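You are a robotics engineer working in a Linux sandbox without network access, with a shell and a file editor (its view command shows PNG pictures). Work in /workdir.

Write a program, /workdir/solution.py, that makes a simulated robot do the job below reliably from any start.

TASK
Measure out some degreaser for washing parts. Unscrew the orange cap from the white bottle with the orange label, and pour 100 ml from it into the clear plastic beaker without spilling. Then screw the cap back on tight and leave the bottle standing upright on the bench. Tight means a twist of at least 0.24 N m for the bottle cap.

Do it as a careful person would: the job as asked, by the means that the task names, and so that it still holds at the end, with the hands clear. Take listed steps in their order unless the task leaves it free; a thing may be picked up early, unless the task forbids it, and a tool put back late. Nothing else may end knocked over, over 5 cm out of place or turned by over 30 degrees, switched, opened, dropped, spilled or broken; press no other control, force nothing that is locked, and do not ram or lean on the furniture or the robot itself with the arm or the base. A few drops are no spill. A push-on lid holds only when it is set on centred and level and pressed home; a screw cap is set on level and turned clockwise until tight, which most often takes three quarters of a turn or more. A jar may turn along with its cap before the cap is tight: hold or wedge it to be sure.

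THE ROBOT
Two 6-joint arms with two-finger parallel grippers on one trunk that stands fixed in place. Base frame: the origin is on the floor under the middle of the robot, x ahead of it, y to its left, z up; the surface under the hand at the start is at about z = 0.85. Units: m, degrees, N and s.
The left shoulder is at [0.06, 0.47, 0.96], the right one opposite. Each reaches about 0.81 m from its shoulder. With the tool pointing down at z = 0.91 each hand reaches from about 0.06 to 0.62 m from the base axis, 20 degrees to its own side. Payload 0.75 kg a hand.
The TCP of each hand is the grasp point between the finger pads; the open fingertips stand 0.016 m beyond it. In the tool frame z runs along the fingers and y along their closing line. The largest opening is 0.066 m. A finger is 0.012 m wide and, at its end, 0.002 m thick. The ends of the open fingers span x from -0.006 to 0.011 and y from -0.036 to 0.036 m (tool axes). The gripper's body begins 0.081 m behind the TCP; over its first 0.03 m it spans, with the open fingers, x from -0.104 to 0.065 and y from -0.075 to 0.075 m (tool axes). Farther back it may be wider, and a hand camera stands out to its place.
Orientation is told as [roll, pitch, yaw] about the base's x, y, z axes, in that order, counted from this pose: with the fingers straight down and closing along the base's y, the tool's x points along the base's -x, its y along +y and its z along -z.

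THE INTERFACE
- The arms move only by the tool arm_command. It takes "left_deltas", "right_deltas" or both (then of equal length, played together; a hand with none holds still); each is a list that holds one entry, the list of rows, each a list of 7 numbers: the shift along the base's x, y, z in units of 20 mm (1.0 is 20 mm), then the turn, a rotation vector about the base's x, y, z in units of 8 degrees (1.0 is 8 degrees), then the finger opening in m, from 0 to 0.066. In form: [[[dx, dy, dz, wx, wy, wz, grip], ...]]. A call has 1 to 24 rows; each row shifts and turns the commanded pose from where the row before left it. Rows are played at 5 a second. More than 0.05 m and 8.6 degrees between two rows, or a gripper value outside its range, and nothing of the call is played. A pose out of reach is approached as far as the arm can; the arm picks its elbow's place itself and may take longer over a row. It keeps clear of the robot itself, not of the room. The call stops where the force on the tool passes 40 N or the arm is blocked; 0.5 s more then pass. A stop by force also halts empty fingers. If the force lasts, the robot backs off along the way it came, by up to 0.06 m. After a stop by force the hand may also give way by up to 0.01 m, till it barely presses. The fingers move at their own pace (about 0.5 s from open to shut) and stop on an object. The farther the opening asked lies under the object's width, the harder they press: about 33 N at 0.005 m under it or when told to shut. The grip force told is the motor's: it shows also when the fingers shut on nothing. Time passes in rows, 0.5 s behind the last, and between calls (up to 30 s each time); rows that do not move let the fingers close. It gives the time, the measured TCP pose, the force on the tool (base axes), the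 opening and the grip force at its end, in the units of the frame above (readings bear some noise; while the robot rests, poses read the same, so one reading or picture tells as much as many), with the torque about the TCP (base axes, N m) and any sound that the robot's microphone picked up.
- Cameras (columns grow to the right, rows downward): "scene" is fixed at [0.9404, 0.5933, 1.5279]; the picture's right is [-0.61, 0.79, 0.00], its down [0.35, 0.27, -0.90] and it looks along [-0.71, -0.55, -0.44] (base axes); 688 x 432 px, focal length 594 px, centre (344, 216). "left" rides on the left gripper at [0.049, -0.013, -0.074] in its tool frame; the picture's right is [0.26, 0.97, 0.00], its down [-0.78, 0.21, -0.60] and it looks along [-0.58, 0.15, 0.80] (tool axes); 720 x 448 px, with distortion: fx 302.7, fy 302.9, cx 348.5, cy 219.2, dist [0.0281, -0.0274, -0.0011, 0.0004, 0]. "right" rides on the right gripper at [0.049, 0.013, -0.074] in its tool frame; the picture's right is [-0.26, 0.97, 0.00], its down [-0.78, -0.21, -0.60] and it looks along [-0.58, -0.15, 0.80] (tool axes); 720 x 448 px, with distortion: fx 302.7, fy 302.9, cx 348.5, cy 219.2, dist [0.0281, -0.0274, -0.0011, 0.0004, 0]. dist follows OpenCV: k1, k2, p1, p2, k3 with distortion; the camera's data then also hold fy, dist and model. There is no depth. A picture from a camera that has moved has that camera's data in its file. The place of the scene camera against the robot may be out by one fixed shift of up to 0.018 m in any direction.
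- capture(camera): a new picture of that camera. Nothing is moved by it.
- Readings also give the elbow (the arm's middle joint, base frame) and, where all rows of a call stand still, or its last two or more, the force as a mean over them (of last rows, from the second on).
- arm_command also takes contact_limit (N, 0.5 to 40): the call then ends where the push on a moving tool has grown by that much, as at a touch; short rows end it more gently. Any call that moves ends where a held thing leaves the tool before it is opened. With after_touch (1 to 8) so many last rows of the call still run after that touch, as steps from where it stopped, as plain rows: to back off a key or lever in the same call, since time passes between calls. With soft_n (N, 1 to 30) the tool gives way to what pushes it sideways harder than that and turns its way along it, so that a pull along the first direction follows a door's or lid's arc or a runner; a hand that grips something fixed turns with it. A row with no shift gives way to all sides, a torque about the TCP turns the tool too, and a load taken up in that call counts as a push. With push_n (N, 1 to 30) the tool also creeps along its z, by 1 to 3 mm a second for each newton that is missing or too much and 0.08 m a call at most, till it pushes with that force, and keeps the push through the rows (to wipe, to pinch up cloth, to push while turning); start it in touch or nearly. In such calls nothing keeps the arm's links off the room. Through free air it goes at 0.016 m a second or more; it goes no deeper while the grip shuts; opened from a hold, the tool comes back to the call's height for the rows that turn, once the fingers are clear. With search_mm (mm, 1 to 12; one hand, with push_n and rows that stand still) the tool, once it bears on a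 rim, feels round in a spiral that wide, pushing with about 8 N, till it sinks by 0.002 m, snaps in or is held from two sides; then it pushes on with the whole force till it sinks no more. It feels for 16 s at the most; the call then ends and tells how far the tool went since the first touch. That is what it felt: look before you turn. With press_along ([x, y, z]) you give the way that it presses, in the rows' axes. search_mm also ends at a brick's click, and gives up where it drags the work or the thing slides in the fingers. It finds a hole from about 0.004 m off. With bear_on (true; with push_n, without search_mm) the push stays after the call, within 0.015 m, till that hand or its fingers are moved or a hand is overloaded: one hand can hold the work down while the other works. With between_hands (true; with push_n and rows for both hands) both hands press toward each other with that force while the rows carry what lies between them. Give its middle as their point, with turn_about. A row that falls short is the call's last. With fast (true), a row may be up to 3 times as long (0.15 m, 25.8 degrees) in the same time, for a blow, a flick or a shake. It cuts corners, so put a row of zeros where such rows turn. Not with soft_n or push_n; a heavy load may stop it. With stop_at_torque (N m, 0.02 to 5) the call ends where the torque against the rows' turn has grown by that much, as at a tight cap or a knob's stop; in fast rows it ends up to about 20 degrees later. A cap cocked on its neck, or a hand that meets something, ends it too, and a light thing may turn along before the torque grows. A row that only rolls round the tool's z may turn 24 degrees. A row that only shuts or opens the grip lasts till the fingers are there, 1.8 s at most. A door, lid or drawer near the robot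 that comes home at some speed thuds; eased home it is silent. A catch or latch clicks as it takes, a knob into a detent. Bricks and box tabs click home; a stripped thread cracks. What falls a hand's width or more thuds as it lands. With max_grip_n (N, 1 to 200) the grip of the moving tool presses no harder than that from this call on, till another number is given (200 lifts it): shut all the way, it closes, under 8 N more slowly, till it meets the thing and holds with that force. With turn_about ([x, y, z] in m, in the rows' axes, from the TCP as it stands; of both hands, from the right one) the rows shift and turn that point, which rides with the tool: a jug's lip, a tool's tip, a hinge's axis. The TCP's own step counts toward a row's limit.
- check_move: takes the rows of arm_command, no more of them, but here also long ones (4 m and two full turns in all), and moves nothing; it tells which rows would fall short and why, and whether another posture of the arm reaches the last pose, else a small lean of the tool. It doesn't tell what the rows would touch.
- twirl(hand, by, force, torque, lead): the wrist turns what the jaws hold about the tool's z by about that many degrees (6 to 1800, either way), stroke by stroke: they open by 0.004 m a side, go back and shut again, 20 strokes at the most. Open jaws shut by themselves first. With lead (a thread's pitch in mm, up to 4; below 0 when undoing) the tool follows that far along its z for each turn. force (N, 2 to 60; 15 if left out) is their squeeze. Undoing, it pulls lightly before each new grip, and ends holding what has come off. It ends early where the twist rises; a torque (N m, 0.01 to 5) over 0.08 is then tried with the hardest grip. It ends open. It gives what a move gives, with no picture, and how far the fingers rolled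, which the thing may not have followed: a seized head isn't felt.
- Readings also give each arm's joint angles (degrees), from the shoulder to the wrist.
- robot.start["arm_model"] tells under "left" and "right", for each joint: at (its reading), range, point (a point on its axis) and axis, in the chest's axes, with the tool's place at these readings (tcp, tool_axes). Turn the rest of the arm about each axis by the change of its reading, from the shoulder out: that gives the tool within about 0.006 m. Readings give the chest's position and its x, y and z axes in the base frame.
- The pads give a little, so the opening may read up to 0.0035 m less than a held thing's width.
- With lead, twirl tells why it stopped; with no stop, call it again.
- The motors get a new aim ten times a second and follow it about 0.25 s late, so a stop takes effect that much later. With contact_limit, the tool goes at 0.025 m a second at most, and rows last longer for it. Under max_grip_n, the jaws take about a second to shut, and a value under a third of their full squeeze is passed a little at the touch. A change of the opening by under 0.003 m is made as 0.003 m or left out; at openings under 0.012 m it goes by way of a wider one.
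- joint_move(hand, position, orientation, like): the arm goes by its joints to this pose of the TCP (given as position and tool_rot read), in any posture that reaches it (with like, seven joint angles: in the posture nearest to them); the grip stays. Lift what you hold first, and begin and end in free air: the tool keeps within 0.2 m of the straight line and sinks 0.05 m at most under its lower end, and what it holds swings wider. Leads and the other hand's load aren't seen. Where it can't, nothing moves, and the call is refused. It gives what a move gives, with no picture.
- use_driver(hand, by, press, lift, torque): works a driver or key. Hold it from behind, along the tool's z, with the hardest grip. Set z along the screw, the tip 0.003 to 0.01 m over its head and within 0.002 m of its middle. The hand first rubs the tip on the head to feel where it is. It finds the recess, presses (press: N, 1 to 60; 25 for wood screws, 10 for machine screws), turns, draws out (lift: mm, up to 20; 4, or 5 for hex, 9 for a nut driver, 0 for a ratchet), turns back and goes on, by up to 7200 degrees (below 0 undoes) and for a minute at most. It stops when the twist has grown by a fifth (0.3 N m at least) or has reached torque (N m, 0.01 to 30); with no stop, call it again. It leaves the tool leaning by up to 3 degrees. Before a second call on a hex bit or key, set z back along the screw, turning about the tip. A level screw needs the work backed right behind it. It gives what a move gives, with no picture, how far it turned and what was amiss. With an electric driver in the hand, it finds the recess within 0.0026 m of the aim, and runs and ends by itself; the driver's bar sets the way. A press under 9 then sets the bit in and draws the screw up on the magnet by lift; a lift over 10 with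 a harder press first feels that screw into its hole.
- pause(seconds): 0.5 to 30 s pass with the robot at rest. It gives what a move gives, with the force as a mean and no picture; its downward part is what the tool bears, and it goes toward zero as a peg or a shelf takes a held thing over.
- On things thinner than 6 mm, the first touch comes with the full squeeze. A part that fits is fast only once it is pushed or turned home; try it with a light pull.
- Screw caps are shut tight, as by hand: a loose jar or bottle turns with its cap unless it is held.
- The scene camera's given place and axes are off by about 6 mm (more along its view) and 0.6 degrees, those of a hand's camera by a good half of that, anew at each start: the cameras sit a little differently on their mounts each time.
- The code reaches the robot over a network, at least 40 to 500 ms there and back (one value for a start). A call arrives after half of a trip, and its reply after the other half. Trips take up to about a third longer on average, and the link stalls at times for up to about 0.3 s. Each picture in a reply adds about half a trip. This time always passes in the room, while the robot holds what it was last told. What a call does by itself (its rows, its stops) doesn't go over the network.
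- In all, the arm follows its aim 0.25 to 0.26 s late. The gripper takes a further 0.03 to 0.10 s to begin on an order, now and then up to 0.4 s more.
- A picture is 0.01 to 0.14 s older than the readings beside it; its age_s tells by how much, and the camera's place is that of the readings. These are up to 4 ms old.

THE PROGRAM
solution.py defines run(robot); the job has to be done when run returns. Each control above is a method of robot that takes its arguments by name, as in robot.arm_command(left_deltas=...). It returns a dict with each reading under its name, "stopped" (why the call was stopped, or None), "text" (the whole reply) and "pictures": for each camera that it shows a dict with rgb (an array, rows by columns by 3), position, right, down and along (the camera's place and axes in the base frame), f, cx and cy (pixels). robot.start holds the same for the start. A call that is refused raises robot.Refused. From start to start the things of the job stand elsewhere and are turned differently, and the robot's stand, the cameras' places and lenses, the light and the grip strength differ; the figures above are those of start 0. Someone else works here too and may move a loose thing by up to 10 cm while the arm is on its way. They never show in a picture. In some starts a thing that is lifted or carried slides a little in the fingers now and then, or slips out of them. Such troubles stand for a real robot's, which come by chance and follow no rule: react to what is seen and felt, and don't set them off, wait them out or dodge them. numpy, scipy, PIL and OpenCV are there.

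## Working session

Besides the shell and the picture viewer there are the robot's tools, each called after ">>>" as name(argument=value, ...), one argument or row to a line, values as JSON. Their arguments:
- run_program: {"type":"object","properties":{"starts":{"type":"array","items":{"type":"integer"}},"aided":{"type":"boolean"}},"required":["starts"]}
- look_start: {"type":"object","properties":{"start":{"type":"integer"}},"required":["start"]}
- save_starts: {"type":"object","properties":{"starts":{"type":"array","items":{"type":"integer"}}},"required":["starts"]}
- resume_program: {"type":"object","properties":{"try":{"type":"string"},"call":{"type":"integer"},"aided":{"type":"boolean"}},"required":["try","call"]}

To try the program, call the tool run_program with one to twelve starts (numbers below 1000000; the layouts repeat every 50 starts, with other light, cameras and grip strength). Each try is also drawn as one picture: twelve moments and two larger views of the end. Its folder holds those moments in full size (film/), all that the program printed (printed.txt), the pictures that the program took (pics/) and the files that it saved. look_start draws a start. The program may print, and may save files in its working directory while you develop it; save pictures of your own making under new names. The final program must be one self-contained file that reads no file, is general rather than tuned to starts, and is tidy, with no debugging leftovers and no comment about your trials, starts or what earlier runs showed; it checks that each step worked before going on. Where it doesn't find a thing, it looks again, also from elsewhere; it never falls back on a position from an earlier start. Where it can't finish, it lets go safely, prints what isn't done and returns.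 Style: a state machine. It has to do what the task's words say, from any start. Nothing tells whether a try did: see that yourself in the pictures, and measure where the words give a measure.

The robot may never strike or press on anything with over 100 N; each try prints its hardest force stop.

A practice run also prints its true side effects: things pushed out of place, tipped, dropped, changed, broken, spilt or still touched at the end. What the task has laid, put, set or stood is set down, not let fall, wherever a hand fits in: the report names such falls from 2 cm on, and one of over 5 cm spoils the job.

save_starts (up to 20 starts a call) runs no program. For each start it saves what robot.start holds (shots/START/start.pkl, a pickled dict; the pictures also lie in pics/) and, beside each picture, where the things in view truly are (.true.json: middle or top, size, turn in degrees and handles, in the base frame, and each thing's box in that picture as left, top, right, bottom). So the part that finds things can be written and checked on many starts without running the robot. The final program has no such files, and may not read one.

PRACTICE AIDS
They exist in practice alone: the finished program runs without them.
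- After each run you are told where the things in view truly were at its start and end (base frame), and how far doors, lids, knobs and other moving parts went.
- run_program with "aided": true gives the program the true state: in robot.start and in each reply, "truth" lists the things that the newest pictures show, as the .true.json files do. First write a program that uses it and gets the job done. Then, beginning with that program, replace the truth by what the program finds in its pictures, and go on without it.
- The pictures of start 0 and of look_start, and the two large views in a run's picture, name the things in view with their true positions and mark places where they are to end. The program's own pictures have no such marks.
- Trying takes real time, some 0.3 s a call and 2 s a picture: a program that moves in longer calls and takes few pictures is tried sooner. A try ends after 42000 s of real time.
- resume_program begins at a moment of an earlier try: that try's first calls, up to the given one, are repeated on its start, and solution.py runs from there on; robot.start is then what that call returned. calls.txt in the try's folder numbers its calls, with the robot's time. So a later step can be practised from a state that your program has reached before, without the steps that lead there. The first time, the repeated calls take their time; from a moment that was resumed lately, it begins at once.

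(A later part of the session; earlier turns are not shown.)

```bash
cd /workdir; cat src/b_view.py src/c_find.py
```

```text
# ---------------------------------------------------------------- pictures

def blur(image, sigma):
    return cv2.GaussianBlur(image, (0, 0), sigma)


def sample(image, uv):
    """Values of an image at pixel places of any shape; places outside take the edge's."""
    flat = np.nan_to_num(uv.reshape(-1, 2)).astype(np.float32)
    rows = -(-len(flat) // 1024)
    grid = np.resize(flat, (rows, 1024, 2))
    values = cv2.remap(image, grid, None, cv2.INTER_LINEAR, borderMode=cv2.BORDER_REPLICATE)
    return values.reshape(-1, *image.shape[2:])[:len(flat)].reshape(uv.shape[:-1] + image.shape[2:])


class View:
    """A picture with its camera. Pixels where 'hidden' is set tell nothing."""

    def __init__(self, picture, tool=None, width=0.0):
        self.rgb = picture["rgb"][..., :3].astype(np.float32)
        self.eye = np.array(picture["position"], float)
        self.axes = np.array([picture[k] for k in ("right", "down", "along")], float)
        self.focal = np.array([picture["f"], picture.get("fy", picture["f"])], float)
        self.centre = np.array([picture["cx"], picture["cy"]], float) - 0.5
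        self.dist = np.array(picture.get("dist", np.zeros(5)), float)
        self.hidden = np.zeros(self.rgb.shape[:2], np.float32)
        self.tool, self.on_hand = tool, tool is not None
        self.doubt = 0.06 if self.on_hand else 0.01
        if self.on_hand:
            for side in (1, -1):
                self.hide(tool.place(finger(side, width)), 7)

    def pinhole(self, points):
        c = (np.asarray(points) - self.eye) @ self.axes.T
        return c[..., :2] / np.maximum(c[..., 2:], 1e-3)

    def project(self, points):
        xy = self.pinhole(points)
        x, y = np.moveaxis(xy / np.maximum(np.linalg.norm(xy, axis=-1, keepdims=True) / 4, 1), -1, 0)
        k1, k2, p1, p2, k3 = self.dist
        r = np.minimum(x * x + y * y, 2.2)
        gain = 1 + r * (k1 + r * (k2 + r * k3))
        bent = np.stack([x * gain + 2 * p1 * x * y + p2 * (r + 2 * x * x),
                         y * gain + p1 * (r + 2 * y * y) + 2 * p2 * x * y], -1)
        return bent * self.focal + self.centre

    def rays(self, uv):
        flat = (np.reshape(uv, (-1, 1, 2)) - self.centre) / self.focal
        xy = cv2.undistortPoints(flat, np.eye(3), self.dist)[:, 0]
        rays = np.c_[xy, np.ones(len(xy))] @ self.axes
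        return rays / np.linalg.norm(rays, axis=1, keepdims=True)

    def shows(self, uv, margin=2):
        rows, columns = self.hidden.shape
        inside = ((uv >= margin) & (uv <= np.array([columns, rows]) - 1 - margin)).all(-1)
        return inside & (sample(self.hidden, uv) < 0.5)

    def hide(self, points, margin=3):
        """Marks the convex outline of these points as hidden."""
        hull = cv2.convexHull(np.round(self.project(points)).astype(np.int32))
        cv2.fillConvexPoly(self.hidden, hull, 1.0)
        cv2.polylines(self.hidden, [hull], True, 1.0, 2 * margin)

    @cached_property
    def smooth(self):
        return blur(self.rgb, 0.7)

    @cached_property
    def redness(self):
        """High on the cap, ring and label; nil or less on the bench, on white and on black."""
        red, green, blue = np.moveaxis(self.smooth, 2, 0)
        return red - green - 0.9 * np.maximum(green - blue, 0)

    @cached_property
    def orange(self):
        return self.redness / (self.smooth[..., 0] + 50)

    @cached_property
    def bright(self):
        return self.smooth.max(2)

    @cached_property
    def pale(self):
        """The log of the weakest colour: high on white things, low on the bench."""
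        return np.log(self.smooth.min(2) + 20)

    @cached_property
    def tones(self):
        return np.dstack([np.log(self.smooth + 30), 2.5 * self.orange])


# ---------------------------------------------------------------- fitting outlines
# A contour is (points in the thing's frame, their outward normals in the picture, cue).
# A cue tells how much the picture looks like that contour along the normals.

def across(image, uv, normal, steps, width=1):
    tangent = normal[:, ::-1] * [1, -1]
    line = uv[:, None] + steps[None, :, None] * normal[:, None]
    return np.mean([sample(image, line + k * tangent[:, None]) for k in range(-width, width + 1)], 0)


def orange_edge(view, uv, normal, steps):
    light = sample(view.smooth, uv - 2 * normal)[:, :1] + 50
    return (across(view.redness, uv, normal, steps - 1.2) - across(view.redness, uv, normal, steps + 1.2)) / (0.1 * light)


def any_edge(view, uv, normal, steps):
    step = across(view.tones, uv, normal, steps - 1.2, 3) - across(view.tones, uv, normal, steps + 1.2, 3)
    return np.linalg.norm(step, axis=-1) / 0.25


def dark_inside(view, uv, normal, steps):
    return (across(view.bright, uv, normal, steps + 1, 2) - across(view.bright, uv, normal, steps - 1, 2)) / 40


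def dim_inside(view, uv, normal, steps):
    red = view.tones[..., 0].copy()
    return (across(red, uv, normal, steps + 1.2, 4) - across(red, uv, normal, steps - 1.2, 4)) / 0.13


def white_line(view, uv, normal, steps):
    sides = np.maximum(across(view.pale, uv, normal, steps - 3, 2), across(view.pale, uv, normal, steps + 3, 2))
    return (across(view.pale, uv, normal, steps, 2) - sides) / 0.3


@cache
def surface(profile):
    heights, radii = np.array(profile).T
    levels = np.union1d(heights, np.arange(heights[0], heights[-1], 0.012))
    return np.vstack([circle(level, np.interp(level, heights, radii), 72) for level in levels])


def silhouette(view, pose, profile):
    """The corners of a convex part's outline, in order, in the thing's frame."""
    local = surface(profile)
    xy = view.pinhole(pose.place(local))
    near = np.linalg.norm(xy, axis=1) < 2
    if near.sum() < 3:
        return local[:3]
    return local[near][cv2.convexHull((xy[near] * 1000).astype(np.float32), returnPoints=False)[:, 0]]


def outline(view, pose, profile, cue, count=64, behind=()):
    """The outline of a convex part, less what falls within the parts that 'behind' lists."""
    corners = silhouette(view, pose, profile)
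    corners = np.vstack([corners, corners[0]])
    run = np.r_[0, np.cumsum(np.linalg.norm(np.diff(view.project(pose.place(corners)), axis=0), axis=1))] + 1e-9
    places = np.linspace(0, run[-1], count, endpoint=False)

    def along(where):
        return np.column_stack([np.interp(where % run[-1], run, corners[:, k]) for k in range(3)])

    points = along(places)
    tangent = view.project(pose.place(along(places + 1.5))) - view.project(pose.place(along(places - 1.5)))
    return trimmed(view, pose, (points, normals(view.project(pose.place(points)), tangent), cue), behind)


def hoop(view, pose, height, radius, cue, count=64, behind=()):
    """A circle round the thing's axis."""
    points = circle(height, radius, count)
    uv = view.project(pose.place(points))
    return trimmed(view, pose, (points, normals(uv, np.roll(uv, 1, 0) - np.roll(uv, -1, 0)), cue), behind)


def normals(uv, tangent, inside=None):
    normal = tangent[:, ::-1] * [1, -1] / np.maximum(np.linalg.norm(tangent, axis=1, keepdims=True), 1e-9)
    return normal * np.sign(((uv - (uv.mean(0) if inside is None else inside)) * normal).sum())


def trimmed(view, pose, contour, profiles):
    points, normal, cue = contour
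    uv = view.project(pose.place(points))
    keep = view.shows(uv)
    for profile in profiles:
        hull = view.project(pose.place(silhouette(view, pose, profile))).astype(np.float32)
        keep &= np.array([cv2.pointPolygonTest(hull, (float(u), float(v)), True) < -1.5 for u, v in uv])
    return points[keep], normal[keep], cue


def trace(view, pose, contours, reach):
    """For each contour point: where its cue peaks within reach pixels, and how surely."""
    steps = np.arange(-reach, reach + 0.01, 0.5)
    rows = []
    for points, normal, cue in contours:
        if len(points):
            uv = view.project(pose.place(points))
            response = cue(view, uv, normal, steps)
            best = np.clip((response * (1 - 0.3 * (steps / reach) ** 2)).argmax(1), 1, len(steps) - 2)
            before, peak, after = (response[np.arange(len(uv)), best + k] for k in (-1, 0, 1))
            offset = steps[best] + 0.5 * np.clip((after - before) / np.maximum(4 * peak - 2 * before - 2 * after, 1e-6), -1, 1)
            rows.append(np.c_[points, normal, uv + offset[:, None] * normal, offset, np.clip(peak, 0, 1)])
    rows = np.vstack(rows) if rows else np.zeros((0, 9))
    return rows[:, :3], rows[:, 3:5], rows[:, 5:7], rows[:, 7], rows[:, 8]


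def support(view, pose, contours):
    """The share of the contours that the picture bears out."""
    *_, offset, sure = trace(view, pose, contours, 3)
    return float(np.mean((abs(offset) < 1.5) * sure)) if len(sure) >= 12 else 0.0


def fit(view, pose, contours_of, pivot, reaches, slack=0.05, rise=0.05, lean=0.0, prior=None):
    """Moves a thing's pose till its contours lie on the picture's.

    slack, rise and lean tell how far the point at height 'pivot' may be off the prior's
    sideways and upward, and its axis off the prior's direction.
    """
    prior = pose if prior is None else prior
    for reach in reaches:
        points, normal, target, _, sure = trace(view, pose, contours_of(pose), reach)
        if len(points) < 8:
            break
        scale = max(0.6, reach / 4)

        def moved(x, start=pose):
            tilt = start.R @ [x[3], x[4], 0] if lean else np.zeros(3)
            return start.turned(turn(tilt), start.at(pivot)).shifted(x[:3] / 1000)

        def misfit(x):
            trial = moved(x)
            miss = ((view.project(trial.place(points)) - target) * normal).sum(1) / scale
            drift = (trial.at(pivot) - prior.at(pivot)) / [slack, slack, rise]
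            tilt = np.degrees(trial.axis - prior.axis) / lean if lean else x[3:]
            return np.r_[0.6 * sure * np.sign(miss) * np.sqrt(np.log1p(miss ** 2)), drift, tilt]

        pose = moved(least_squares(misfit, np.zeros(5), diff_step=None, max_nfev=12).x)
    return pose


def best_of(view, contours, trials, count=1):
    """The trial poses at which the picture bears the contours out best, give or take two pixels."""
    places, axes = np.array([t.p for t in trials]), np.array([t.R for t in trials])
    score = np.zeros(len(trials))
    for points, normal, cue in contours:
        if len(points):
            uv = view.project(np.einsum("nij,mj->nmi", axes, points) + places[:, None]).reshape(-1, 2)
            response = cue(view, uv, np.tile(normal, (len(trials), 1)), np.array([-1.5, 0, 1.5])).max(1)
            score += (np.clip(response, 0, 1) * view.shows(uv)).reshape(len(trials), -1).mean(1)
    return [trials[k] for k in np.argsort(-score)[:count]]


def leaned(pose, pivot, most, step):
    """The pose, leaned every way about the point at height 'pivot'."""
    steps = np.arange(-most, most + 0.01, step)
    return [pose.turned(turn(pose.R @ [a, b, 0]), pose.at(pivot))
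            for a in steps for b in steps if math.hypot(a, b) <= most + step / 2]


def slid(view, pose, pivot, most):
    """The pose, shifted every way across the line of sight, in steps of a few pixels."""
    sight = pose.at(pivot) - view.eye
    side = unit(np.cross(sight, view.axes[1]))
    down = unit(np.cross(sight, side))
    steps = np.arange(-most, most + 1e-6, max(2.5 * norm(sight) / view.focal[0], most / 20))
    return [pose.shifted(a * side + b * down) for a in steps for b in steps]


# ---------------------------------------------------------------- finding the things

def body(view, pose, top):
    points, normal, cue = outline(view, pose, BODY, any_edge, 140, [top])
    keep = points[:, 2] < BODY[-1][0] - 0.002
    return points[keep], normal[keep], cue


def from_below(view, pose):
    return (view.eye - pose.at(BODY[-1][0])) @ pose.axis < 0


def closed_bottle(view, pose):
    top = RING[:1] + CAP
    return [outline(view, pose, top, orange_edge, 56, [BODY] if from_below(view, pose) else []),
            body(view, pose, top)]


def open_bottle(view, pose):
    if from_below(view, pose):
        return [outline(view, pose, RING, orange_edge, 48, [BODY]), body(view, pose, RING + NECK[1:])]
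    return [outline(view, pose, RING, orange_edge, 48, [NECK]), body(view, pose, RING + NECK[1:]),
            hoop(view, pose, MOUTH, BORE, dark_inside, 32)]


def loose_cap(view, pose):
    return [outline(view, pose, CAP, orange_edge, 72)]


def beaker(view, pose):
    return [hoop(view, pose, RIM, RIM_RADIUS, white_line, 72), outline(view, pose, BEAKER, dim_inside, 128, [BEAKER_TOP])]


def orange_spots(view):
    """Places of what could be the cap, judged by colour and size."""
    spots = []
    for level in (0.085, 0.13, 0.18):
        mask = cv2.morphologyEx((view.orange > level).astype(np.uint8), cv2.MORPH_OPEN, np.ones((3, 3)))
        for edge in cv2.findContours(mask, cv2.RETR_EXTERNAL, cv2.CHAIN_APPROX_NONE)[0]:
            if cv2.contourArea(edge) > 60:
                rays = view.rays(edge[:, 0].astype(float))
                middle = unit(rays.max(0) + rays.min(0))
                spot = view.eye + middle * 0.0195 / np.linalg.norm(np.cross(rays, middle), axis=1).max()
                if all(norm(spot - other) > 0.06 * norm(spot - view.eye) for other in spots):
                    spots.append(spot)
    return spots


def whiteness(view, pose):
    """The share of the bottle's shoulder, on the camera's side, that looks white."""
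    points = pose.place(np.vstack([circle(0.140, 0.028, 24), circle(0.148, 0.024, 24)]))
    outward = points - pose.at(0.144)
    uv = view.project(points[outward @ (view.eye - pose.at(0.144)) > 0])
    colours = sample(view.smooth, uv[view.shows(uv)]) if view.shows(uv).sum() > 5 else np.zeros((1, 3))
    return float(np.mean((colours.min(1) > 0.62 * colours.max(1)) & (colours.max(1) > 60)))


def find_bottle(view):
    """The pose of the capped bottle standing in view, or None."""
    best, found = 0.0, None
    for spot in orange_spots(view):
        distance, rise = norm(spot - view.eye), BENCH + CAP_MIDDLE - spot[2]
        if abs(rise) > 0.03 + 0.15 * distance:
            continue
        if not view.on_hand:
            spot = spot + (spot - view.eye) * rise / (spot - view.eye)[2]
        if not in_work_area(spot):
            continue
        prior, rise = Pose([spot[0], spot[1], BENCH]), view.doubt * (distance + 0.25)
        pose = fit(view, Pose(spot - CAP_MIDDLE * UP), lambda p: closed_bottle(view, p)[:1], CAP_MIDDLE,
                   (7, 4, 2), 0.3, rise, prior=prior)
        if support(view, pose, closed_bottle(view, pose)[:1]) < 0.3:
            continue
        if view.on_hand:
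            pose = best_of(view, closed_bottle(view, pose)[1:], leaned(pose, CAP_MIDDLE, 12, 1.5))[0]
        pose = fit(view, pose, lambda p: closed_bottle(view, p), CAP_MIDDLE,
                   (6, 4, 3, 2) if view.on_hand else (4, 3, 2), 0.3, rise, 8 if view.on_hand else 0.5, prior)
        contours = closed_bottle(view, pose)
        cap, white = (support(view, pose, [c]) for c in contours)
        merit = cap + white + whiteness(view, pose)
        if len(contours[0][0]) >= 28 and cap > 0.65 and white > 0.4 and merit > max(best, 2.15):
            best, found = merit, pose
    return found


def in_work_area(point):
    return 0.18 < point[0] < 0.72 and -0.45 < point[1] < 0.40


def find_beaker(view, near=None):
    """The pose of the beaker, by its white rim; None if it isn't in view."""
    ridges = np.clip((blur(view.pale, 0.8) - blur(view.pale, 2.5)) / 0.15, -0.5, 1) * (1 - view.hidden)
    ridges = blur(ridges, 0.8)
    spans = ((0.2, 0.7), (-0.42, 0.25)) if near is None else [(c - 0.13, c + 0.13) for c in near[:2]]
    heights = np.arange(-0.03, 0.031, 0.01) if view.on_hand else [0.0]
    grid = np.stack(np.meshgrid(*(np.arange(a, b, 0.003) for a, b in spans), BENCH + np.array(heights)), -1).reshape(-1, 3)
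    grid = grid[view.shows(view.project(grid + RIM * UP), 0)]
    if not len(grid):
        return None
    score = 0
    for point in circle(RIM, RIM_RADIUS, 28):
        score = score + sample(ridges, view.project(grid + point))
    best, found = 0.0, None
    for _ in range(5):
        pose = prior = Pose(grid[score.argmax()])
        score[np.linalg.norm(grid - pose.p, axis=1) < 0.02] = -np.inf
        rise = view.doubt * norm(pose.p - view.eye)
        pose = fit(view, pose, lambda p: beaker(view, p)[:1], RIM, (5, 3, 2), 0.05, rise, 4 if view.on_hand else 0.5, prior)
        rim = beaker(view, pose)[:1]
        inner, outer = ([hoop(view, pose, RIM, RIM_RADIUS * k, white_line, 72)] for k in (0.8, 1.2))
        merit = support(view, pose, rim) - 0.5 * (support(view, pose, inner) + support(view, pose, outer))
        if len(rim[0][0]) >= 30 and merit > best:
            best, found = merit, pose
    return found if best > (0.6 if view.on_hand else 0.4) else None


def refind(view, guess, contours_of, pivot, slide=0.012, lean=6.0):
    """The pose of a thing that is known to lie about at 'guess', and the support of each contour."""
    pose = best_of(view, contours_of(view, guess), slid(view, guess, pivot, slide))[0]
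    pose = fit(view, pose, lambda p: contours_of(view, p), pivot, (6, 4), slide, slide, lean, guess)
    pose = best_of(view, contours_of(view, pose), leaned(pose, pivot, lean, 1.0))[0]
    pose = fit(view, pose, lambda p: contours_of(view, p), pivot, (4, 3, 2, 2), slide, slide, lean, guess)
    return pose, [support(view, pose, [contour]) for contour in contours_of(view, pose)]


def track_bottle(view, guess):
    """The capped bottle, looked for first where it is thought to be and then all over the picture."""
    if view.shows(view.project(guess.at(CAP_MIDDLE))):
        pose, (cap, white) = refind(view, guess, closed_bottle, CAP_MIDDLE, 0.015)
        if cap > 0.8 and white > 0.6:
            return pose
    return find_bottle(view)


def track_open_bottle(view, guess):
    for slide in (0.012, 0.04):
        pose, (ring, white, *_) = refind(view, guess, open_bottle, MOUTH, slide)
        if ring > 0.5 and white > 0.5:
            return pose
    return None


def track_beaker(view, guess):
    """The beaker, looked for first where it is thought to be and then round about."""
    for search in (lambda: guess, lambda: find_beaker(view, guess.p), lambda: find_beaker(view)):
        start = search()
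        if start:
            pose, (rim, wall) = refind(view, start, beaker, RIM, 0.008)
            if rim > 0.6 and wall > 0.4:
                return pose
    return None


def grounded(view, pose, pivot, height):
    """The pose, slid along the line of sight till its foot is at some height."""
    sight = pose.at(pivot) - view.eye
    return pose.shifted(sight * (height - pose.p[2]) / sight[2])


def label_of(view, pose):
    """The bottle's wall on the camera's side, unrolled: a row for each millimetre of height."""
    around = np.radians(bearing(pose.inverse.place(view.eye)) + np.arange(-45, 46, 1.5))
    points = np.stack(np.broadcast_arrays(BODY_RADIUS * np.cos(around), BODY_RADIUS * np.sin(around),
                                          np.arange(0.054, 0.122, 0.001)[:, None]), -1)
    return blur(np.clip(sample(view.orange, view.project(pose.place(points))), 0, 0.2), 1.5)


def label_moved(label, before):
    """Whether the label lies elsewhere than before, by more than a few millimetres."""
    middle = before[6:-6, 8:-8]
    return cv2.matchTemplate(label, middle, cv2.TM_SQDIFF).min() / middle.size > 0.8 * (middle.var() + 0.0012)


def finger_edges(view, tool):
    """The edges of the open fingers' ends, as the hand's own camera sees them."""
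    contours = []
    for side in (1, -1):
        outer, inner = np.array([[0.0055, side * 0.0352, 0.0224], [-0.0055, side * 0.0352, 0.0224]])
        lines = (outer + np.outer(np.linspace(0.002, 0.030, 24), [0.221, side * 0.374, -1]),
                 outer + np.outer(np.linspace(0.15, 0.85, 8), inner - outer),
                 inner + np.outer(np.linspace(0.003, 0.035, 24), [-0.196, 0, -1]))
        middle = view.project(tool.place([0, side * 0.042, -0.01]))
        for points in lines:
            uv = view.project(tool.place(points))
            contours.append((points, normals(uv, np.gradient(uv, axis=0), middle)))
    return [(*map(np.vstack, zip(*contours)), dark_inside)]


def camera_error(view, tool):
    """How far a hand's camera sits from its given place (tool axes), and how well the picture bears that out."""
    steps = np.arange(-0.010, 0.0101, 0.001)
    trials = [tool.shifted(tool.R @ [x, y, z]) for x in steps for y in steps for z in (-0.005, 0, 0.005)]
    seen = best_of(view, finger_edges(view, tool), trials)[0]
    seen = fit(view, seen, lambda p: finger_edges(view, p), 0, (8, 5, 3, 2), 0.005, 0.005, prior=tool)
    return -tool.inverse.place(seen.p), support(view, seen, finger_edges(view, seen))
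```

```bash
cd /workdir; cat dev/hook.py; cat dev/e11.py; cat dev/which.py; ls runs | tail -15; ls runs/041_start5
```

```text
# ======== dev hook
import pickle, time, builtins
_log=open('log.txt','w')
def say(*a): builtins.print(*a,file=_log,flush=True)
def print(*a): say('PRINT',*a); builtins.print(JOB.rig.n,*a)
np.set_printoptions(precision=4, suppress=True, linewidth=220)
TRUTH={}; PICS=[0]; HEARD=set()
_call=Rig.call
def call(self,name,**a):
    try: r=_call(self,name,**a)
    except Setback as e: say('  !! refused',e); raise
    self.n=getattr(self,'n',0)+1
    if 'truth' in r: TRUTH.update({t['name']:t for t in r['truth']})
    if r.get('stopped') or 'out of reach' in r['text']: say(f'  [{self.n}] !!',name,[l for l in r['text'].split('\n') if 'stop' in l or 'reach' in l])
    for l in r['text'].split('\n'):
        if any(w in l for w in('sound','heard','microph')): say(f'  [{self.n}] ~~',l)
    return r
Rig.call=call
def tr():
    return ' '.join(f"{n[-3:]}={TRUTH[n]['centre']}/{TRUTH[n]['tilt']}/{TRUTH[n]['yaw']:.0f}" for n in ('degreaser bottle','bottle cap','wash beaker') if n in TRUTH)
def st(arm): return f"{arm.side} p={arm.pose.p} aim-p={np.round((arm.aim.p-arm.pose.p)*1000)} w={arm.width} q={arm.read('joint angles')}"
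def log(job,*a): say(f"[{getattr(job.rig,'n',0)} t={job.rig.readings['time_s']}]",*a)
def lit(v):
    if isinstance(v,Pose): return f'Pose({v.p.tolist()},{v.R.tolist()})'
    if isinstance(v,np.ndarray): return f'np.array({np.round(v.astype(float),3).tolist() if v.size>100 else v.tolist()})'.replace('nan','np.nan')
    if isinstance(v,(np.floating,np.bool_,np.integer)): return repr(v.item())
    if isinstance(v,(list,tuple)): return '['+','.join(map(lit,v))+']'
    if isinstance(v,Counter): return f'Counter({dict(v)})'
    if isinstance(v,dict): return '{'+','.join(f'{k!r}:{lit(x)}' for k,x in v.items())+'}'
    return repr(v) if isinstance(v,(int,float,str,bool)) else 'None'
def save(job,tag):
    d={'job':{k:v for k,v in vars(job).items() if k not in('rig','left','right')},'n':job.rig.n,'tag':tag}
    for a in(job.left,job.right): d[a.side]={k:v for k,v in vars(a).items() if k!='rig'}
    d['readings']={k:v for k,v in job.rig.readings.items() if k.startswith(('left_','right_','time_s'))}
    open(f'state_{job.rig.n}.txt','w').write(lit(d))
    say(f'== {job.rig.n} t={job.rig.readings["time_s"]} {tag}')
def wrap(name,after=None,state=False):
    f=getattr(Job,name)
    def g(self,*a,**k):
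        if state: save(self,name)
        try: r=f(self,*a,**k)
        except Setback as e:
            if state: log(self,'SETBACK',e,st(self.left),st(self.right),tr())
            raise
        if after: log(self,name,after(self,r))
        return r
    g.__name__=name; setattr(Job,name,g)
RESUME=None
def job_for(robot):
    global JOB
    if RESUME: robot.start={**RESUME['readings'],**robot.start}
    j=JOB=Job(robot); j.rig.n=0
    if 'truth' in robot.start: TRUTH.update({t['name']:t for t in robot.start['truth']})
    if RESUME:
        vars(j).update(RESUME['job']); vars(j.left).update(RESUME['left']); vars(j.right).update(RESUME['right']); j.rig.n=RESUME['n']
        first=getattr(j,RESUME['tag']); real=j.survey
        def survey(): del j.survey; return first
        j.survey=survey
    return j
for _n in 'survey approach fetch straddle grasp regrip bring centre unscrew carry take_aim follow_beaker pour resume top_up put_back offer seat retake tighten let_go take_stock give_up'.split(): wrap(_n,None,True)
wrap('survey',lambda j,r:f'{j.bottle.p} {j.beaker_at} {tr()}')
wrap('hover',lambda j,r:f'err={r*1000:.1f} cap={j.bottle.at(CAP_MIDDLE)} ax={j.bottle.axis[:2]} {tr()}')
wrap('check_beaker',lambda j,r:f'{j.beaker_at} to_room={j.to_room} bench={j.bench:.4f}')
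wrap('check_hold',lambda j,r:f'held={j.held.at(GRIP_HEIGHT)*1000} ax={j.held.axis[1:]} ratio={RATIO[-1]:.2f} loose={j.loose} {st(j.right)} {tr()}')
wrap('fit_hold',lambda j,r:f'{r} held={j.held.at(GRIP_HEIGHT)*1000} ax={j.held.axis[1:]}')
wrap('sight_cap',lambda j,r:f'in tool {j.left.pose.inverse.place(r.at(CAP_TOP))*1000} {(j.left.pose.R.T@r.axis)[:2]} cam={j.left.camera_known:.2f} {st(j.left)}')
wrap('take_cap',lambda j,r:f'{st(j.left)} gf={j.left.read("grip_force")} {tr()}')
wrap('sight_mouth',lambda j,r:f'cap {j.cap.at(CAP_TOP)*1000} {j.cap.axis[:2]} mouth in cap {(j.left.pose@j.cap).inverse.place(j.mouth.at(MOUTH))*1000} {((j.left.pose@j.cap).R.T@j.mouth.axis)[:2]} {tr()}')
wrap('gauge',lambda j,r:f'tilt {j.tilt:.1f}/{angle((j.right.pose@j.held).axis,UP):.1f} V={r:.1f} edge={EDGE[-1]:.4f} off={np.round(1000*(j.right.pose.p-j.over_beaker(j.tilt).p))} rim={j.rim} w={j.right.width}')
wrap('lift',lambda j,r:st(j.right))
wrap('hook',lambda j,r:f'gap={j.cap_gap()*1000:.1f} {st(j.left)}')
wrap('pull_cap',lambda j,r:f'{r} {st(j.left)}')
wrap('set_down',lambda j,r:f'{j.bottle.p} {j.bottle.axis} {tr()}')
wrap('tighten',lambda j,r:f'turned={j.turned:.0f} idle={j.idle:.2f} {np.round(TW[-20:],2)} w={j.left.width} {tr()}')
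wrap('take_aim',lambda j,r:f'way={j.way:.0f} rim={j.rim} dry={np.round(np.nanmedian(j.dry,1)[::14],2) if np.ndim(j.dry) else 0} {tr()}')
RATIO=[0];EDGE=[0];TW=[]
_lm=label_moved
def label_moved(label,before):
    m=before[6:-6,8:-8]; RATIO.append(cv2.matchTemplate(label,m,cv2.TM_SQDIFF).min()/m.size/(m.var()+.0012)); return _lm(label,before)
_vo=volume_of
def volume_of(tint):
    v=_vo(tint); t=tint[:,np.isfinite(tint).all(0)]
    EDGE.append((-gaussian_filter1d(np.median(t,1),4,order=1,mode="nearest")*(LEVELS>POOL_FLOOR+.003)).max())
    np.save(f'tint_{JOB.rig.n}.npy',tint.astype(np.float16)); return v
_roll=Arm.roll
def roll(self,d,*a,**k):
    r=_roll(self,d,*a,**k)
    if self.side=='left' and d==1.5: TW.append(self.twist)
    return r
Arm.roll=roll
_land=Arm.land
def land(self):
    a=st(self); _land(self); say('   land from',a[:60],'to',st(self)[:60])
Arm.land=land
def run(robot): job_for(robot).run()
def run(robot):
    global DOSE
    j=job_for(robot); s=which(); say('start',s)
    if s in(3,10,11,12,16,19): DOSE=90.
    if s in(13,28):
        cw=j.choose_way
        def once(): cw(); del j.choose_way; return False
        j.choose_way=once
    if s in(17,12,10):
        ch=j.check_hold; when={17:lambda:j.aloft,12:lambda:j.opened,10:lambda:j.dosed}[s]
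        def forced():
            ch()
            if when() and not j.visits['regrip']: j.loose=True
        j.check_hold=forced
    j.run()
    if DOSE<100 and j.dosed:
        try: dump(j)
        except Setback as e: builtins.print('dump failed',e)

PLACES={0: [0.462, -0.044], 1: [0.439, 0.112], 2: [0.408, 0.056], 3: [0.497, 0.041], 4: [0.351, 0.096], 5: [0.38, 0.169], 6: [0.463, 0.0], 7: [0.476, 0.086], 8: [0.487, -0.032], 9: [0.425, 0.138], 10: [0.469, 0.051], 11: [0.469, 0.12], 12: [0.367, 0.067], 13: [0.549, 0.072], 14: [0.461, 0.126], 15: [0.458, 0.063], 16: [0.405, 0.064], 17: [0.396, 0.041], 18: [0.398, -0.019], 19: [0.384, 0.208], 20: [0.495, 0.096], 21: [0.39, 0.014], 22: [0.526, 0.085], 23: [0.416, 0.073], 24: [0.415, 0.135], 25: [0.456, 0.132], 26: [0.442, 0.093], 27: [0.441, 0.167], 28: [0.495, 0.157], 29: [0.436, 0.18]}
def which(): return min(PLACES,key=lambda s:norm(np.subtract(PLACES[s],TRUTH['degreaser bottle']['centre'][:2])))
def dump(j):
    R=j.right; rim=j.rim.copy(); straight=bearing(rim-SHOULDER['right'])
    def g(az,h,pitch=55): return Pose(rim+(h-RIM)*UP+.042*heading(az-90),pointing(az,pitch))
    az=max(straight+np.arange(-60,61,5),key=lambda a:min(room('right',g(a,h,p)) for h,p in((.08,55),(.16,55),(.25,0))))
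    def jm(p): j.rig.call('joint_move',hand='right',position=p.p.tolist(),orientation=told(p.R)); R.aim=p
    R.go(R.pose.shifted(.08*UP),.02,.02); jm(g(az,.20)); R.go(g(az,.125),.01,.004); R.look(); j.rig.scene()
    R.go(g(az,.074),.005,.003,3); R.grip(0); j.rig.scene(); log(j,'dump grip',st(R),tr())
    R.rise(.12); jm(g(az,.27,0)); d=175 if R.wrist>0 else -175
    R.roll(d,rate=8); j.rig.call('pause',seconds=6); j.rig.scene(); log(j,'dumped',st(R),tr())
039_start8
039_start9
040_start6
041_start10
041_start11
041_start12
041_start13
041_start16
041_start17
041_start19
041_start2
041_start28
041_start3
041_start5
041_start8
calls.txt
film.png
log.txt
printed.txt
solution.py
state_0.txt
state_113.txt
state_125.txt
state_13.txt
state_130.txt
state_132.txt
state_150.txt
state_167.txt
state_181.txt
state_198.txt
state_2.txt
state_212.txt
state_224.txt
state_234.txt
state_241.txt
state_254.txt
state_26.txt
state_262.txt
state_32.txt
state_33.txt
state_37.txt
state_65.txt
state_75.txt
state_88.txt
```

```bash
cd /workdir; wc -l runs/041_start5/log.txt; cut -c1-230 runs/041_start5/log.txt | head -150
```

```text
123 runs/041_start5/log.txt
start 5
== 0 t=0.0 survey
[2 t=1.8] survey [0.3826 0.1722 0.85  ] [0.3639 0.0181 0.964 ] tle=[0.38, 0.169, 0.944]/0/26 cap=[0.38, 0.169, 1.033]/0/26 ker=[0.361, 0.015, 0.895]/0/126
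== 2 t=1.8 approach
[8 t=12.9] hover err=14.7 cap=[0.3814 0.1636 1.0211] ax=[0. 0.] tle=[0.38, 0.169, 0.944]/0/26 cap=[0.38, 0.169, 1.033]/0/26 ker=[0.361, 0.015, 0.895]/0/126
[9 t=12.9] check_beaker [0.3615 0.0123 0.9676] to_room=[0.0058 0.0022 0.    ] bench=0.8786
[13 t=19.7] hover err=12.2 cap=[0.3861 0.1735 1.0265] ax=[ 0.0912 -0.0266] tle=[0.38, 0.169, 0.944]/0/26 cap=[0.38, 0.169, 1.033]/0/26 ker=[0.361, 0.015, 0.895]/0/126
== 13 t=19.7 straddle
[14 t=19.7] check_beaker [0.3681 0.0173 0.9619] to_room=[-0.0062  0.0028  0.    ] bench=0.8729
[18 t=25.0] hover err=0.9 cap=[0.3861 0.1727 1.0269] ax=[ 0.0979 -0.0239] tle=[0.38, 0.169, 0.944]/0/26 cap=[0.38, 0.169, 1.033]/0/26 ker=[0.361, 0.015, 0.895]/0/126
[22 t=30.9] hover err=5.6 cap=[0.3878 0.1721 1.0321] ax=[ 0.0664 -0.0434] tle=[0.38, 0.169, 0.944]/0/26 cap=[0.38, 0.169, 1.033]/0/26 ker=[0.361, 0.015, 0.895]/0/126
[26 t=35.6] hover err=2.0 cap=[0.3892 0.1711 1.0311] ax=[ 0.065  -0.0354] tle=[0.38, 0.169, 0.944]/0/26 cap=[0.38, 0.169, 1.033]/0/26 ker=[0.361, 0.015, 0.895]/0/126
== 26 t=35.6 grasp
[32 t=44.4] fit_hold True held=[-2.948   0.2454  1.0074] ax=[0.007  0.0073]
== 32 t=44.4 bring
[33 t=44.4] check_beaker [0.3753 0.0124 0.9611] to_room=[-0.0141  0.0085  0.    ] bench=0.8721
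== 33 t=44.4 centre
[36 t=49.6] sight_cap in tool [-27.7272  -0.811   74.4827] [-0.1398 -0.0073] cam=0.69 left p=[0.3528 0.1983 1.1112] aim-p=[ 0. -1.  5.] w=0.0659 q=[42.8, 3.8, 0.0, 75.8, 0.1, 93.3, -0.2]
== 37 t=52.3 unscrew
[40 t=56.4] sight_cap in tool [ 0.0504 -1.6965 37.048 ] [0.0142 0.0029] cam=0.69 left p=[0.38   0.1707 1.0788] aim-p=[-1.  0.  7.] w=0.0659 q=[43.3, 17.1, 0.0, 63.5, -0.5, 100.3, -164.5]
[44 t=61.2] sight_cap in tool [ 0.5323  0.6736 22.4156] [ 0.002  -0.0024] cam=0.69 left p=[0.381  0.1729 1.0639] aim-p=[1. 1. 5.] w=0.0659 q=[43.0, 17.1, 0.0, 66.3, -0.5, 98.2, -164.8]
[52 t=70.9] sight_cap in tool [ 0.131  -0.3108  0.1833] [ 0.0006 -0.0008] cam=0.69 left p=[0.3809 0.1718 1.0419] aim-p=[-1.  2. 16.] w=0.0659 q=[43.0, 17.0, 0.0, 70.7, -0.3, 94.2, -164.8]
[57 t=76.7] sight_cap in tool [0.543  0.3177 2.4199] [ 0.0022 -0.001 ] cam=0.69 left p=[0.381  0.1726 1.044 ] aim-p=[ 0.  2. 18.] w=0.0659 q=[43.0, 16.9, 0.0, 70.5, -0.3, 94.4, -164.8]
[58 t=79.7] take_cap left p=[0.3805 0.1727 1.0453] aim-p=[ 1.  1. 16.] w=0.0318 q=[42.8, 16.8, 0.0, 70.3, 0.1, 94.7, -164.9] gf=32.7 tle=[0.379, 0.169, 0.944]/0/26 cap=[0.379, 0.17, 1.034]/0/26 ker=[0.361, 0.015, 0.895]/0/126
[64 t=90.1] sight_mouth cap [-0.1029 -0.2047  3.9131] [ 0.0022 -0.001 ] mouth in cap [ -1.0395  -0.2044 154.5518] [ 0.0154 -0.0123] tle=[0.378, 0.17, 0.944]/0/26 cap=[0.38, 0.17, 1.068]/1/-4 ker=[0.361, 0.015, 0.895]/0/126
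[65 t=92.4] pull_cap True left p=[0.3815 0.1732 1.121 ] aim-p=[0. 0. 7.] w=0.0318 q=[42.6, 19.1, 0.0, 52.1, 0.3, 109.0, 164.6]
== 65 t=92.4 carry
[67 t=94.3] check_beaker [0.3753 0.0124 0.9611] to_room=[-0.0141  0.0085  0.    ] bench=0.8721
[72 t=101.5] lift right p=[0.3856 0.1722 0.9573] aim-p=[ 0.  0. 60.] w=0.0629 q=[73.7, 55.0, 0.0, 56.4, 73.7, -43.6, -62.4]
[74 t=102.8] check_hold held=[-2.948   0.2454  1.0074] ax=[0.007  0.0073] ratio=0.05 loose=False right p=[0.3859 0.1725 0.9587] aim-p=[ 0. -0. 59.] w=0.0629 q=[73.7, 54.9, 0.0, 56.3, 73.7, -43.6, -62.5] tle=[0.379, 0.17, 0.957]/4/
  [75] !! arm_command ['stops so far: 1, the hardest at 40 N', 'stopped in row 4 (right hand): the force on the tool passed its limit at 40 N (the readings are from after the stop); the commanded pose is now the measured one']
[75 t=105.0] SETBACK the right arm was stopped on its way left p=[0.3027 0.4492 1.1652] aim-p=[-3.  1.  5.] w=0.0318 q=[5.9, -24.2, 0.0, 93.8, -1.3, 101.5, 95.5] right p=[0.3856 0.1719 0.9561] aim-p=[0. 0. 0.] w=0.0629 q=[73.7, 54
PRINT carry: the right arm was stopped on its way
== 75 t=105.0 take_stock
== 75 t=105.0 put_back
== 75 t=105.0 bring
[76 t=105.0] check_beaker [0.3753 0.0125 0.9611] to_room=[-0.0141  0.0085  0.    ] bench=0.8721
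[78 t=107.6] check_hold held=[-2.948   0.2454  1.0074] ax=[0.007  0.0073] ratio=0.08 loose=False right p=[0.3859 0.1717 0.9556] aim-p=[-0.  0.  0.] w=0.0629 q=[73.7, 54.8, 0.0, 56.3, 75.7, -43.2, -64.9] tle=[0.379, 0.169, 0.953]/6
[81 t=110.8] check_hold held=[-2.948   0.2454  1.0074] ax=[0.007  0.0073] ratio=0.01 loose=False right p=[0.3881 0.1702 0.9647] aim-p=[-2.  1.  1.] w=0.0629 q=[74.6, 57.5, 0.0, 51.7, 75.5, -49.0, -62.5] tle=[0.381, 0.167, 0.963]/1
   land from right p=[0.3881 0.1702 0.9647] aim-p=[-2.  1.  1.] w=0.0629  to right p=[0.3865 0.1709 0.946 ] aim-p=[ -0.   0. -10.] w=0.06
[88 t=119.2] check_hold held=[-2.948   0.2454  1.0074] ax=[0.007  0.0073] ratio=0.01 loose=False right p=[0.3866 0.1709 0.946 ] aim-p=[ -0.   0. -10.] w=0.0629 q=[74.7, 59.8, 0.0, 51.7, 72.2, -50.2, -58.5] tle=[0.379, 0.168, 0.944
[88 t=119.2] set_down [0.3826 0.1758 0.8492] [ 0.0574 -0.0398  0.9976] tle=[0.379, 0.168, 0.944]/1/21 cap=[0.305, 0.448, 1.155]/10/-37 ker=[0.361, 0.015, 0.895]/0/126
== 88 t=119.2 carry
[90 t=120.9] check_beaker [0.3753 0.0125 0.9611] to_room=[-0.0141  0.0085  0.    ] bench=0.8721
  [98] !! arm_command ['stops so far: 2, the hardest at 40 N', 'stopped in row 2 (right hand): the force on the tool passed its limit at 40 N (the readings are from after the stop); the commanded pose is now the measured one']
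[103 t=138.7] lift right p=[0.3758 0.161  0.9636] aim-p=[-3.  1. 36.] w=0.0629 q=[75.7, 53.7, 0.0, 55.8, 82.7, -49.1, -72.8]
[105 t=140.1] check_hold held=[-2.948   0.2454  1.0074] ax=[0.007  0.0073] ratio=0.13 loose=False right p=[0.3756 0.1614 0.9649] aim-p=[-2.  1. 35.] w=0.0629 q=[75.7, 53.6, 0.0, 55.7, 82.8, -49.1, -72.8] tle=[0.368, 0.157, 0.963]/
[109 t=147.0] check_hold held=[-2.948   0.2454  1.0074] ax=[0.007  0.0073] ratio=0.15 loose=False right p=[0.3616 0.1339 1.1008] aim-p=[ -4. -10.  25.] w=0.0629 q=[76.4, 38.0, 0.0, 58.7, 93.3, -49.3, -88.4] tle=[0.354, 0.13, 1.097
== 113 t=153.6 take_aim
[123 t=169.2] check_hold held=[-2.948   0.2454  1.0074] ax=[0.007  0.0073] ratio=0.11 loose=False right p=[ 0.4036 -0.077   1.0375] aim-p=[ -1.   0. -10.] w=0.0629 q=[64.8, 15.2, 0.0, 115.6, 57.8, -58.3, -98.5] tle=[0.397, -0.082,
[125 t=171.2] SETBACK the left hand does not see the bottle's mouth left p=[0.2702 0.2459 1.0776] aim-p=[-0.  0.  7.] w=0.0318 q=[38.9, -31.6, 0.0, 123.2, 15.1, 54.7, -128.6] right p=[ 0.4037 -0.077   1.0373] aim-p=[ -1.   0. -10.
PRINT take_aim: the left hand does not see the bottle's mouth
== 125 t=171.2 take_stock
== 130 t=180.4 put_back
== 132 t=186.4 bring
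[133 t=186.4] check_beaker [0.3753 0.0124 0.9611] to_room=[-0.0141  0.0085  0.    ] bench=0.8721
[135 t=189.0] check_hold held=[-2.948   0.2454  1.0074] ax=[0.007  0.0073] ratio=0.07 loose=False right p=[ 0.3769 -0.0002  1.0926] aim-p=[-2. -1. -7.] w=0.0629 q=[72.6, 19.4, 0.0, 96.3, 72.7, -58.1, -60.0] tle=[0.369, -0.003, 1.0
[138 t=194.2] check_hold held=[-2.948   0.2454  1.0074] ax=[0.007  0.0073] ratio=0.03 loose=False right p=[0.3887 0.1711 1.0579] aim-p=[-3. -0. -0.] w=0.0629 q=[74.6, 51.8, 0.0, 45.2, 85.6, -47.7, -78.1] tle=[0.381, 0.167, 1.054]/
   land from right p=[0.3868 0.1727 0.9907] aim-p=[-3. -2. -5.] w=0.0629  to right p=[0.3847 0.1712 0.9465] aim-p=[ -1.  -0. -15.] w=0.06
[150 t=210.3] check_hold held=[-2.948   0.2454  1.0074] ax=[0.007  0.0073] ratio=0.02 loose=False right p=[0.3846 0.1712 0.9465] aim-p=[ -0.  -0. -15.] w=0.0629 q=[74.9, 59.9, 0.0, 51.8, 71.4, -50.8, -57.5] tle=[0.377, 0.169, 0.94
[150 t=210.3] set_down [0.3813 0.177  0.8497] [ 0.0573 -0.0398  0.9976] tle=[0.377, 0.169, 0.945]/2/21 cap=[0.304, 0.448, 1.154]/10/-37 ker=[0.361, 0.015, 0.895]/0/126
== 150 t=210.3 carry
[152 t=211.9] check_beaker [0.3753 0.0125 0.9611] to_room=[-0.0141  0.0085  0.    ] bench=0.8721
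  [160] !! arm_command ['stops so far: 3, the hardest at 40 N', 'stopped in row 3 (right hand): the force on the tool passed its limit at 40 N (the readings are from after the stop); the commanded pose is now the measured one']
[164 t=228.6] lift right p=[0.3735 0.162  0.9552] aim-p=[-2.  1. 35.] w=0.0629 q=[75.9, 54.5, 0.0, 56.3, 80.8, -49.3, -69.4]
[166 t=230.0] check_hold held=[-2.948   0.2454  1.0074] ax=[0.007  0.0073] ratio=0.12 loose=False right p=[0.3736 0.1622 0.9564] aim-p=[-2.  0. 34.] w=0.0629 q=[75.9, 54.4, 0.0, 56.2, 80.9, -49.3, -69.5] tle=[0.366, 0.159, 0.955]/
  [167] !! arm_command ['stops so far: 4, the hardest at 40 N', 'stopped in row 4 (right hand): the force on the tool passed its limit at 40 N (the readings are from after the stop); the commanded pose is now the measured one']
[167 t=232.1] SETBACK the right arm was stopped on its way left p=[0.3017 0.4494 1.1653] aim-p=[-2.  1.  5.] w=0.0318 q=[5.8, -24.4, 0.0, 94.0, -1.1, 101.5, 95.2] right p=[0.3727 0.1606 0.9628] aim-p=[0. 0. 0.] w=0.0629 q=[75.9, 5
PRINT carry: the right arm was stopped on its way
== 167 t=232.1 take_stock
== 167 t=232.1 put_back
== 167 t=232.1 bring
[168 t=232.1] check_beaker [0.3753 0.0125 0.9611] to_room=[-0.0141  0.0085  0.    ] bench=0.8721
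[170 t=234.7] check_hold held=[-2.948   0.2454  1.0074] ax=[0.007  0.0073] ratio=0.12 loose=False right p=[0.3728 0.1606 0.9626] aim-p=[-0.  0.  0.] w=0.0629 q=[75.9, 53.4, 0.0, 56.4, 82.9, -49.1, -71.7] tle=[0.365, 0.157, 0.96]/8
[173 t=238.2] check_hold held=[-2.948   0.2454  1.0074] ax=[0.007  0.0073] ratio=0.02 loose=False right p=[0.3844 0.1735 0.9685] aim-p=[ 2. -1. -2.] w=0.0629 q=[74.9, 57.7, 0.0, 51.2, 74.6, -49.1, -61.9] tle=[0.377, 0.17, 0.966]/1
   land from right p=[0.3844 0.1735 0.9685] aim-p=[ 2. -1. -2.] w=0.0629  to right p=[0.3849 0.1737 0.9465] aim-p=[  1.  -1. -16.] w=0.06
[181 t=247.6] check_hold held=[-2.948   0.2454  1.0074] ax=[0.007  0.0073] ratio=0.02 loose=False right p=[0.385  0.1738 0.9464] aim-p=[  1.  -1. -16.] w=0.0629 q=[74.9, 60.4, 0.0, 51.1, 71.2, -50.3, -57.8] tle=[0.377, 0.171, 0.94
[181 t=247.6] set_down [0.3821 0.1794 0.8496] [ 0.0574 -0.0397  0.9976] tle=[0.377, 0.171, 0.945]/2/21 cap=[0.304, 0.448, 1.155]/10/-37 ker=[0.361, 0.015, 0.895]/0/126
== 181 t=247.6 carry
[183 t=249.3] check_beaker [0.3753 0.0125 0.9611] to_room=[-0.0141  0.0085  0.    ] bench=0.8721
  [191] !! arm_command ['stops so far: 5, the hardest at 40 N', 'stopped in row 3 (right hand): the force on the tool passed its limit at 40 N (the readings are from after the stop); the commanded pose is now the measured one']
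[195 t=266.1] lift right p=[0.3755 0.1635 0.9557] aim-p=[-3.  1. 35.] w=0.0629 q=[75.7, 55.1, 0.0, 55.3, 80.8, -49.3, -70.0]
[197 t=267.5] check_hold held=[-2.948   0.2454  1.0074] ax=[0.007  0.0073] ratio=0.11 loose=False right p=[0.3753 0.1642 0.9569] aim-p=[-3.  1. 34.] w=0.0629 q=[75.7, 55.1, 0.0, 55.2, 80.8, -49.2, -70.0] tle=[0.368, 0.16, 0.955]/7
  [198] !! arm_command ['stops so far: 6, the hardest at 40 N', 'stopped in row 4 (right hand): the force on the tool passed its limit at 40 N (the readings are from after the stop); the commanded pose is now the measured one']
[198 t=269.6] SETBACK the right arm was stopped on its way left p=[0.3018 0.4495 1.1659] aim-p=[-2.  1.  4.] w=0.0318 q=[5.8, -24.5, 0.0, 93.9, -1.1, 101.4, 95.2] right p=[0.3739 0.1637 0.9578] aim-p=[0. 0. 0.] w=0.0629 q=[75.9, 5
PRINT carry: the right arm was stopped on its way
== 198 t=269.6 take_stock
== 198 t=269.6 put_back
== 198 t=269.6 bring
[199 t=269.6] check_beaker [0.3753 0.0125 0.9611] to_room=[-0.0141  0.0085  0.    ] bench=0.8721
[201 t=272.2] check_hold held=[-2.948   0.2454  1.0074] ax=[0.007  0.0073] ratio=0.13 loose=False right p=[0.374  0.1636 0.957 ] aim-p=[-0.  0.  1.] w=0.0627 q=[75.9, 54.6, 0.0, 55.2, 82.7, -49.1, -72.3] tle=[0.366, 0.159, 0.955]/
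[204 t=275.4] check_hold held=[-2.948   0.2454  1.0074] ax=[0.007  0.0073] ratio=0.02 loose=False right p=[0.3867 0.1751 0.9666] aim-p=[ 0. -0.  1.] w=0.0627 q=[74.8, 58.6, 0.0, 49.3, 76.4, -49.0, -64.0] tle=[0.379, 0.172, 0.965]/
   land from right p=[0.3867 0.1751 0.9666] aim-p=[ 0. -0.  1.] w=0.0627  to right p=[0.3866 0.1756 0.9462] aim-p=[  0.  -1. -15.] w=0.06
[212 t=284.9] check_hold held=[-2.948   0.2454  1.0074] ax=[0.007  0.0073] ratio=0.02 loose=False right p=[0.3865 0.1755 0.9462] aim-p=[  0.  -1. -15.] w=0.0627 q=[74.8, 61.0, 0.0, 49.6, 72.3, -50.1, -58.9] tle=[0.378, 0.173, 0.94
[212 t=284.9] set_down [0.3831 0.1812 0.8494] [ 0.0574 -0.0397  0.9976] tle=[0.378, 0.173, 0.945]/1/21 cap=[0.304, 0.448, 1.155]/10/-38 ker=[0.361, 0.015, 0.895]/0/126
== 212 t=284.9 carry
[214 t=286.6] check_beaker [0.3753 0.0125 0.9611] to_room=[-0.0141  0.0085  0.    ] bench=0.8721
[221 t=296.2] lift right p=[0.3883 0.177  0.9543] aim-p=[-1. -2. 61.] w=0.0627 q=[74.8, 59.8, 0.0, 47.3, 80.9, -48.1, -71.0]
[223 t=297.6] check_hold held=[-2.948   0.2454  1.0074] ax=[0.007  0.0073] ratio=0.09 loose=False right p=[0.3884 0.1771 0.9557] aim-p=[-2. -2. 59.] w=0.0627 q=[74.8, 59.8, 0.0, 47.2, 81.0, -48.1, -71.0] tle=[0.38, 0.173, 0.954]/5
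  [224] !! arm_command ['stops so far: 7, the hardest at 40 N', 'stopped in row 3 (right hand): the force on the tool passed its limit at 40 N (the readings are from after the stop); the commanded pose is now the measured one']
[224 t=299.5] SETBACK the right arm was stopped on its way left p=[0.3015 0.4499 1.166 ] aim-p=[-2.  0.  4.] w=0.0318 q=[5.7, -24.5, 0.0, 94.0, -1.1, 101.4, 95.2] right p=[0.3881 0.177  0.9553] aim-p=[0. 0. 0.] w=0.0627 q=[74.8, 5
PRINT carry: the right arm was stopped on its way
== 224 t=299.5 take_stock
== 224 t=299.5 put_back
== 224 t=299.5 bring
[225 t=299.5] check_beaker [0.3753 0.0125 0.9611] to_room=[-0.0141  0.0085  0.    ] bench=0.8721
[227 t=301.9] check_hold held=[-2.948   0.2454  1.0074] ax=[0.007  0.0073] ratio=0.09 loose=False right p=[0.3879 0.1771 0.9548] aim-p=[ 0. -0.  1.] w=0.0627 q=[74.8, 59.7, 0.0, 47.2, 81.5, -48.0, -71.5] tle=[0.38, 0.173, 0.952]/5
[230 t=304.9] check_hold held=[-2.948   0.2454  1.0074] ax=[0.007  0.0073] ratio=0.03 loose=False right p=[0.3872 0.1779 0.9595] aim-p=[ 1. -1.  7.] w=0.0627 q=[74.8, 59.8, 0.0, 48.2, 76.7, -48.6, -64.5] tle=[0.379, 0.174, 0.957]/
   land from right p=[0.3872 0.1779 0.9595] aim-p=[ 1. -1.  7.] w=0.0627  to right p=[0.3875 0.1775 0.9592] aim-p=[ 1. -1. -4.] w=0.0627 
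[234 t=309.4] check_hold held=[-2.948   0.2454  1.0074] ax=[0.007  0.0073] ratio=0.02 loose=False right p=[0.3874 0.1775 0.9585] aim-p=[ 1. -1. -4.] w=0.0627 q=[74.8, 60.0, 0.0, 48.3, 75.6, -49.0, -62.7] tle=[0.379, 0.174, 0.956]/
[234 t=309.4] set_down [0.3822 0.1823 0.8617] [ 0.0574 -0.0397  0.9976] tle=[0.379, 0.174, 0.956]/0/21 cap=[0.304, 0.448, 1.155]/10/-37 ker=[0.361, 0.015, 0.895]/0/126
== 234 t=309.4 offer
[238 t=314.2] sight_mouth cap [-0.239  -0.3582  4.2401] [ 0.0022 -0.001 ] mouth in cap [  7.4789  -3.2131 118.1569] [ 0.1374 -0.0391] tle=[0.38, 0.174, 0.954]/0/21 cap=[0.369, 0.186, 1.113]/8/-4 ker=[0.361, 0.015, 0.895]/0/126
[241 t=318.2] sight_mouth cap [-0.1566 -0.0826  3.6637] [ 0.0022 -0.001 ] mouth in cap [  0.5481  -0.0802 142.761 ] [ 0.0093 -0.006 ] tle=[0.38, 0.173, 0.953]/0/21 cap=[0.38, 0.174, 1.089]/0/-3 ker=[0.361, 0.015, 0.895]/0/126
== 241 t=318.2 seat
[247 t=325.1] sight_mouth cap [-0.6123  0.1377  4.0903] [ 0.0022 -0.001 ] mouth in cap [  0.2871  -0.9948 162.2477] [-0.003   0.0009] tle=[0.38, 0.173, 0.951]/0/21 cap=[0.381, 0.174, 1.068]/1/-3 ker=[0.361, 0.015, 0.895]/0/126
[252 t=337.3] hook gap=-2.6 left p=[0.3811 0.1745 1.0507] aim-p=[-3. -0. 12.] w=0.0321 q=[42.4, 16.3, 0.0, 70.0, 0.6, 95.0, 165.8]
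== 254 t=338.7 tighten
  [257] !! arm_command ['stops so far: 7, the hardest at 40 N', 'stopped in row 23 (left hand): the torque grew by the amount asked; the commanded pose is now the measured one']
[262 t=355.4] tighten turned=259 idle=0.04 [0.25 0.38 0.4  0.39 0.43] w=0.0318 tle=[0.379, 0.173, 0.947]/1/21 cap=[0.38, 0.173, 1.036]/1/97 ker=[0.361, 0.015, 0.895]/0/126
== 262 t=355.4 let_go
[275 t=376.0] sight_cap in tool [-2.5679 -6.3517 67.8399] [-0.0079  0.0074] cam=0.69 left p=[0.3812 0.1768 1.1104] aim-p=[-0. -0. -3.] w=0.0658 q=[42.4, 18.1, 0.0, 55.7, 0.1, 107.1, -94.7]
PRINT Not done: the dose is not poured (about 0 ml are in the beaker)
```

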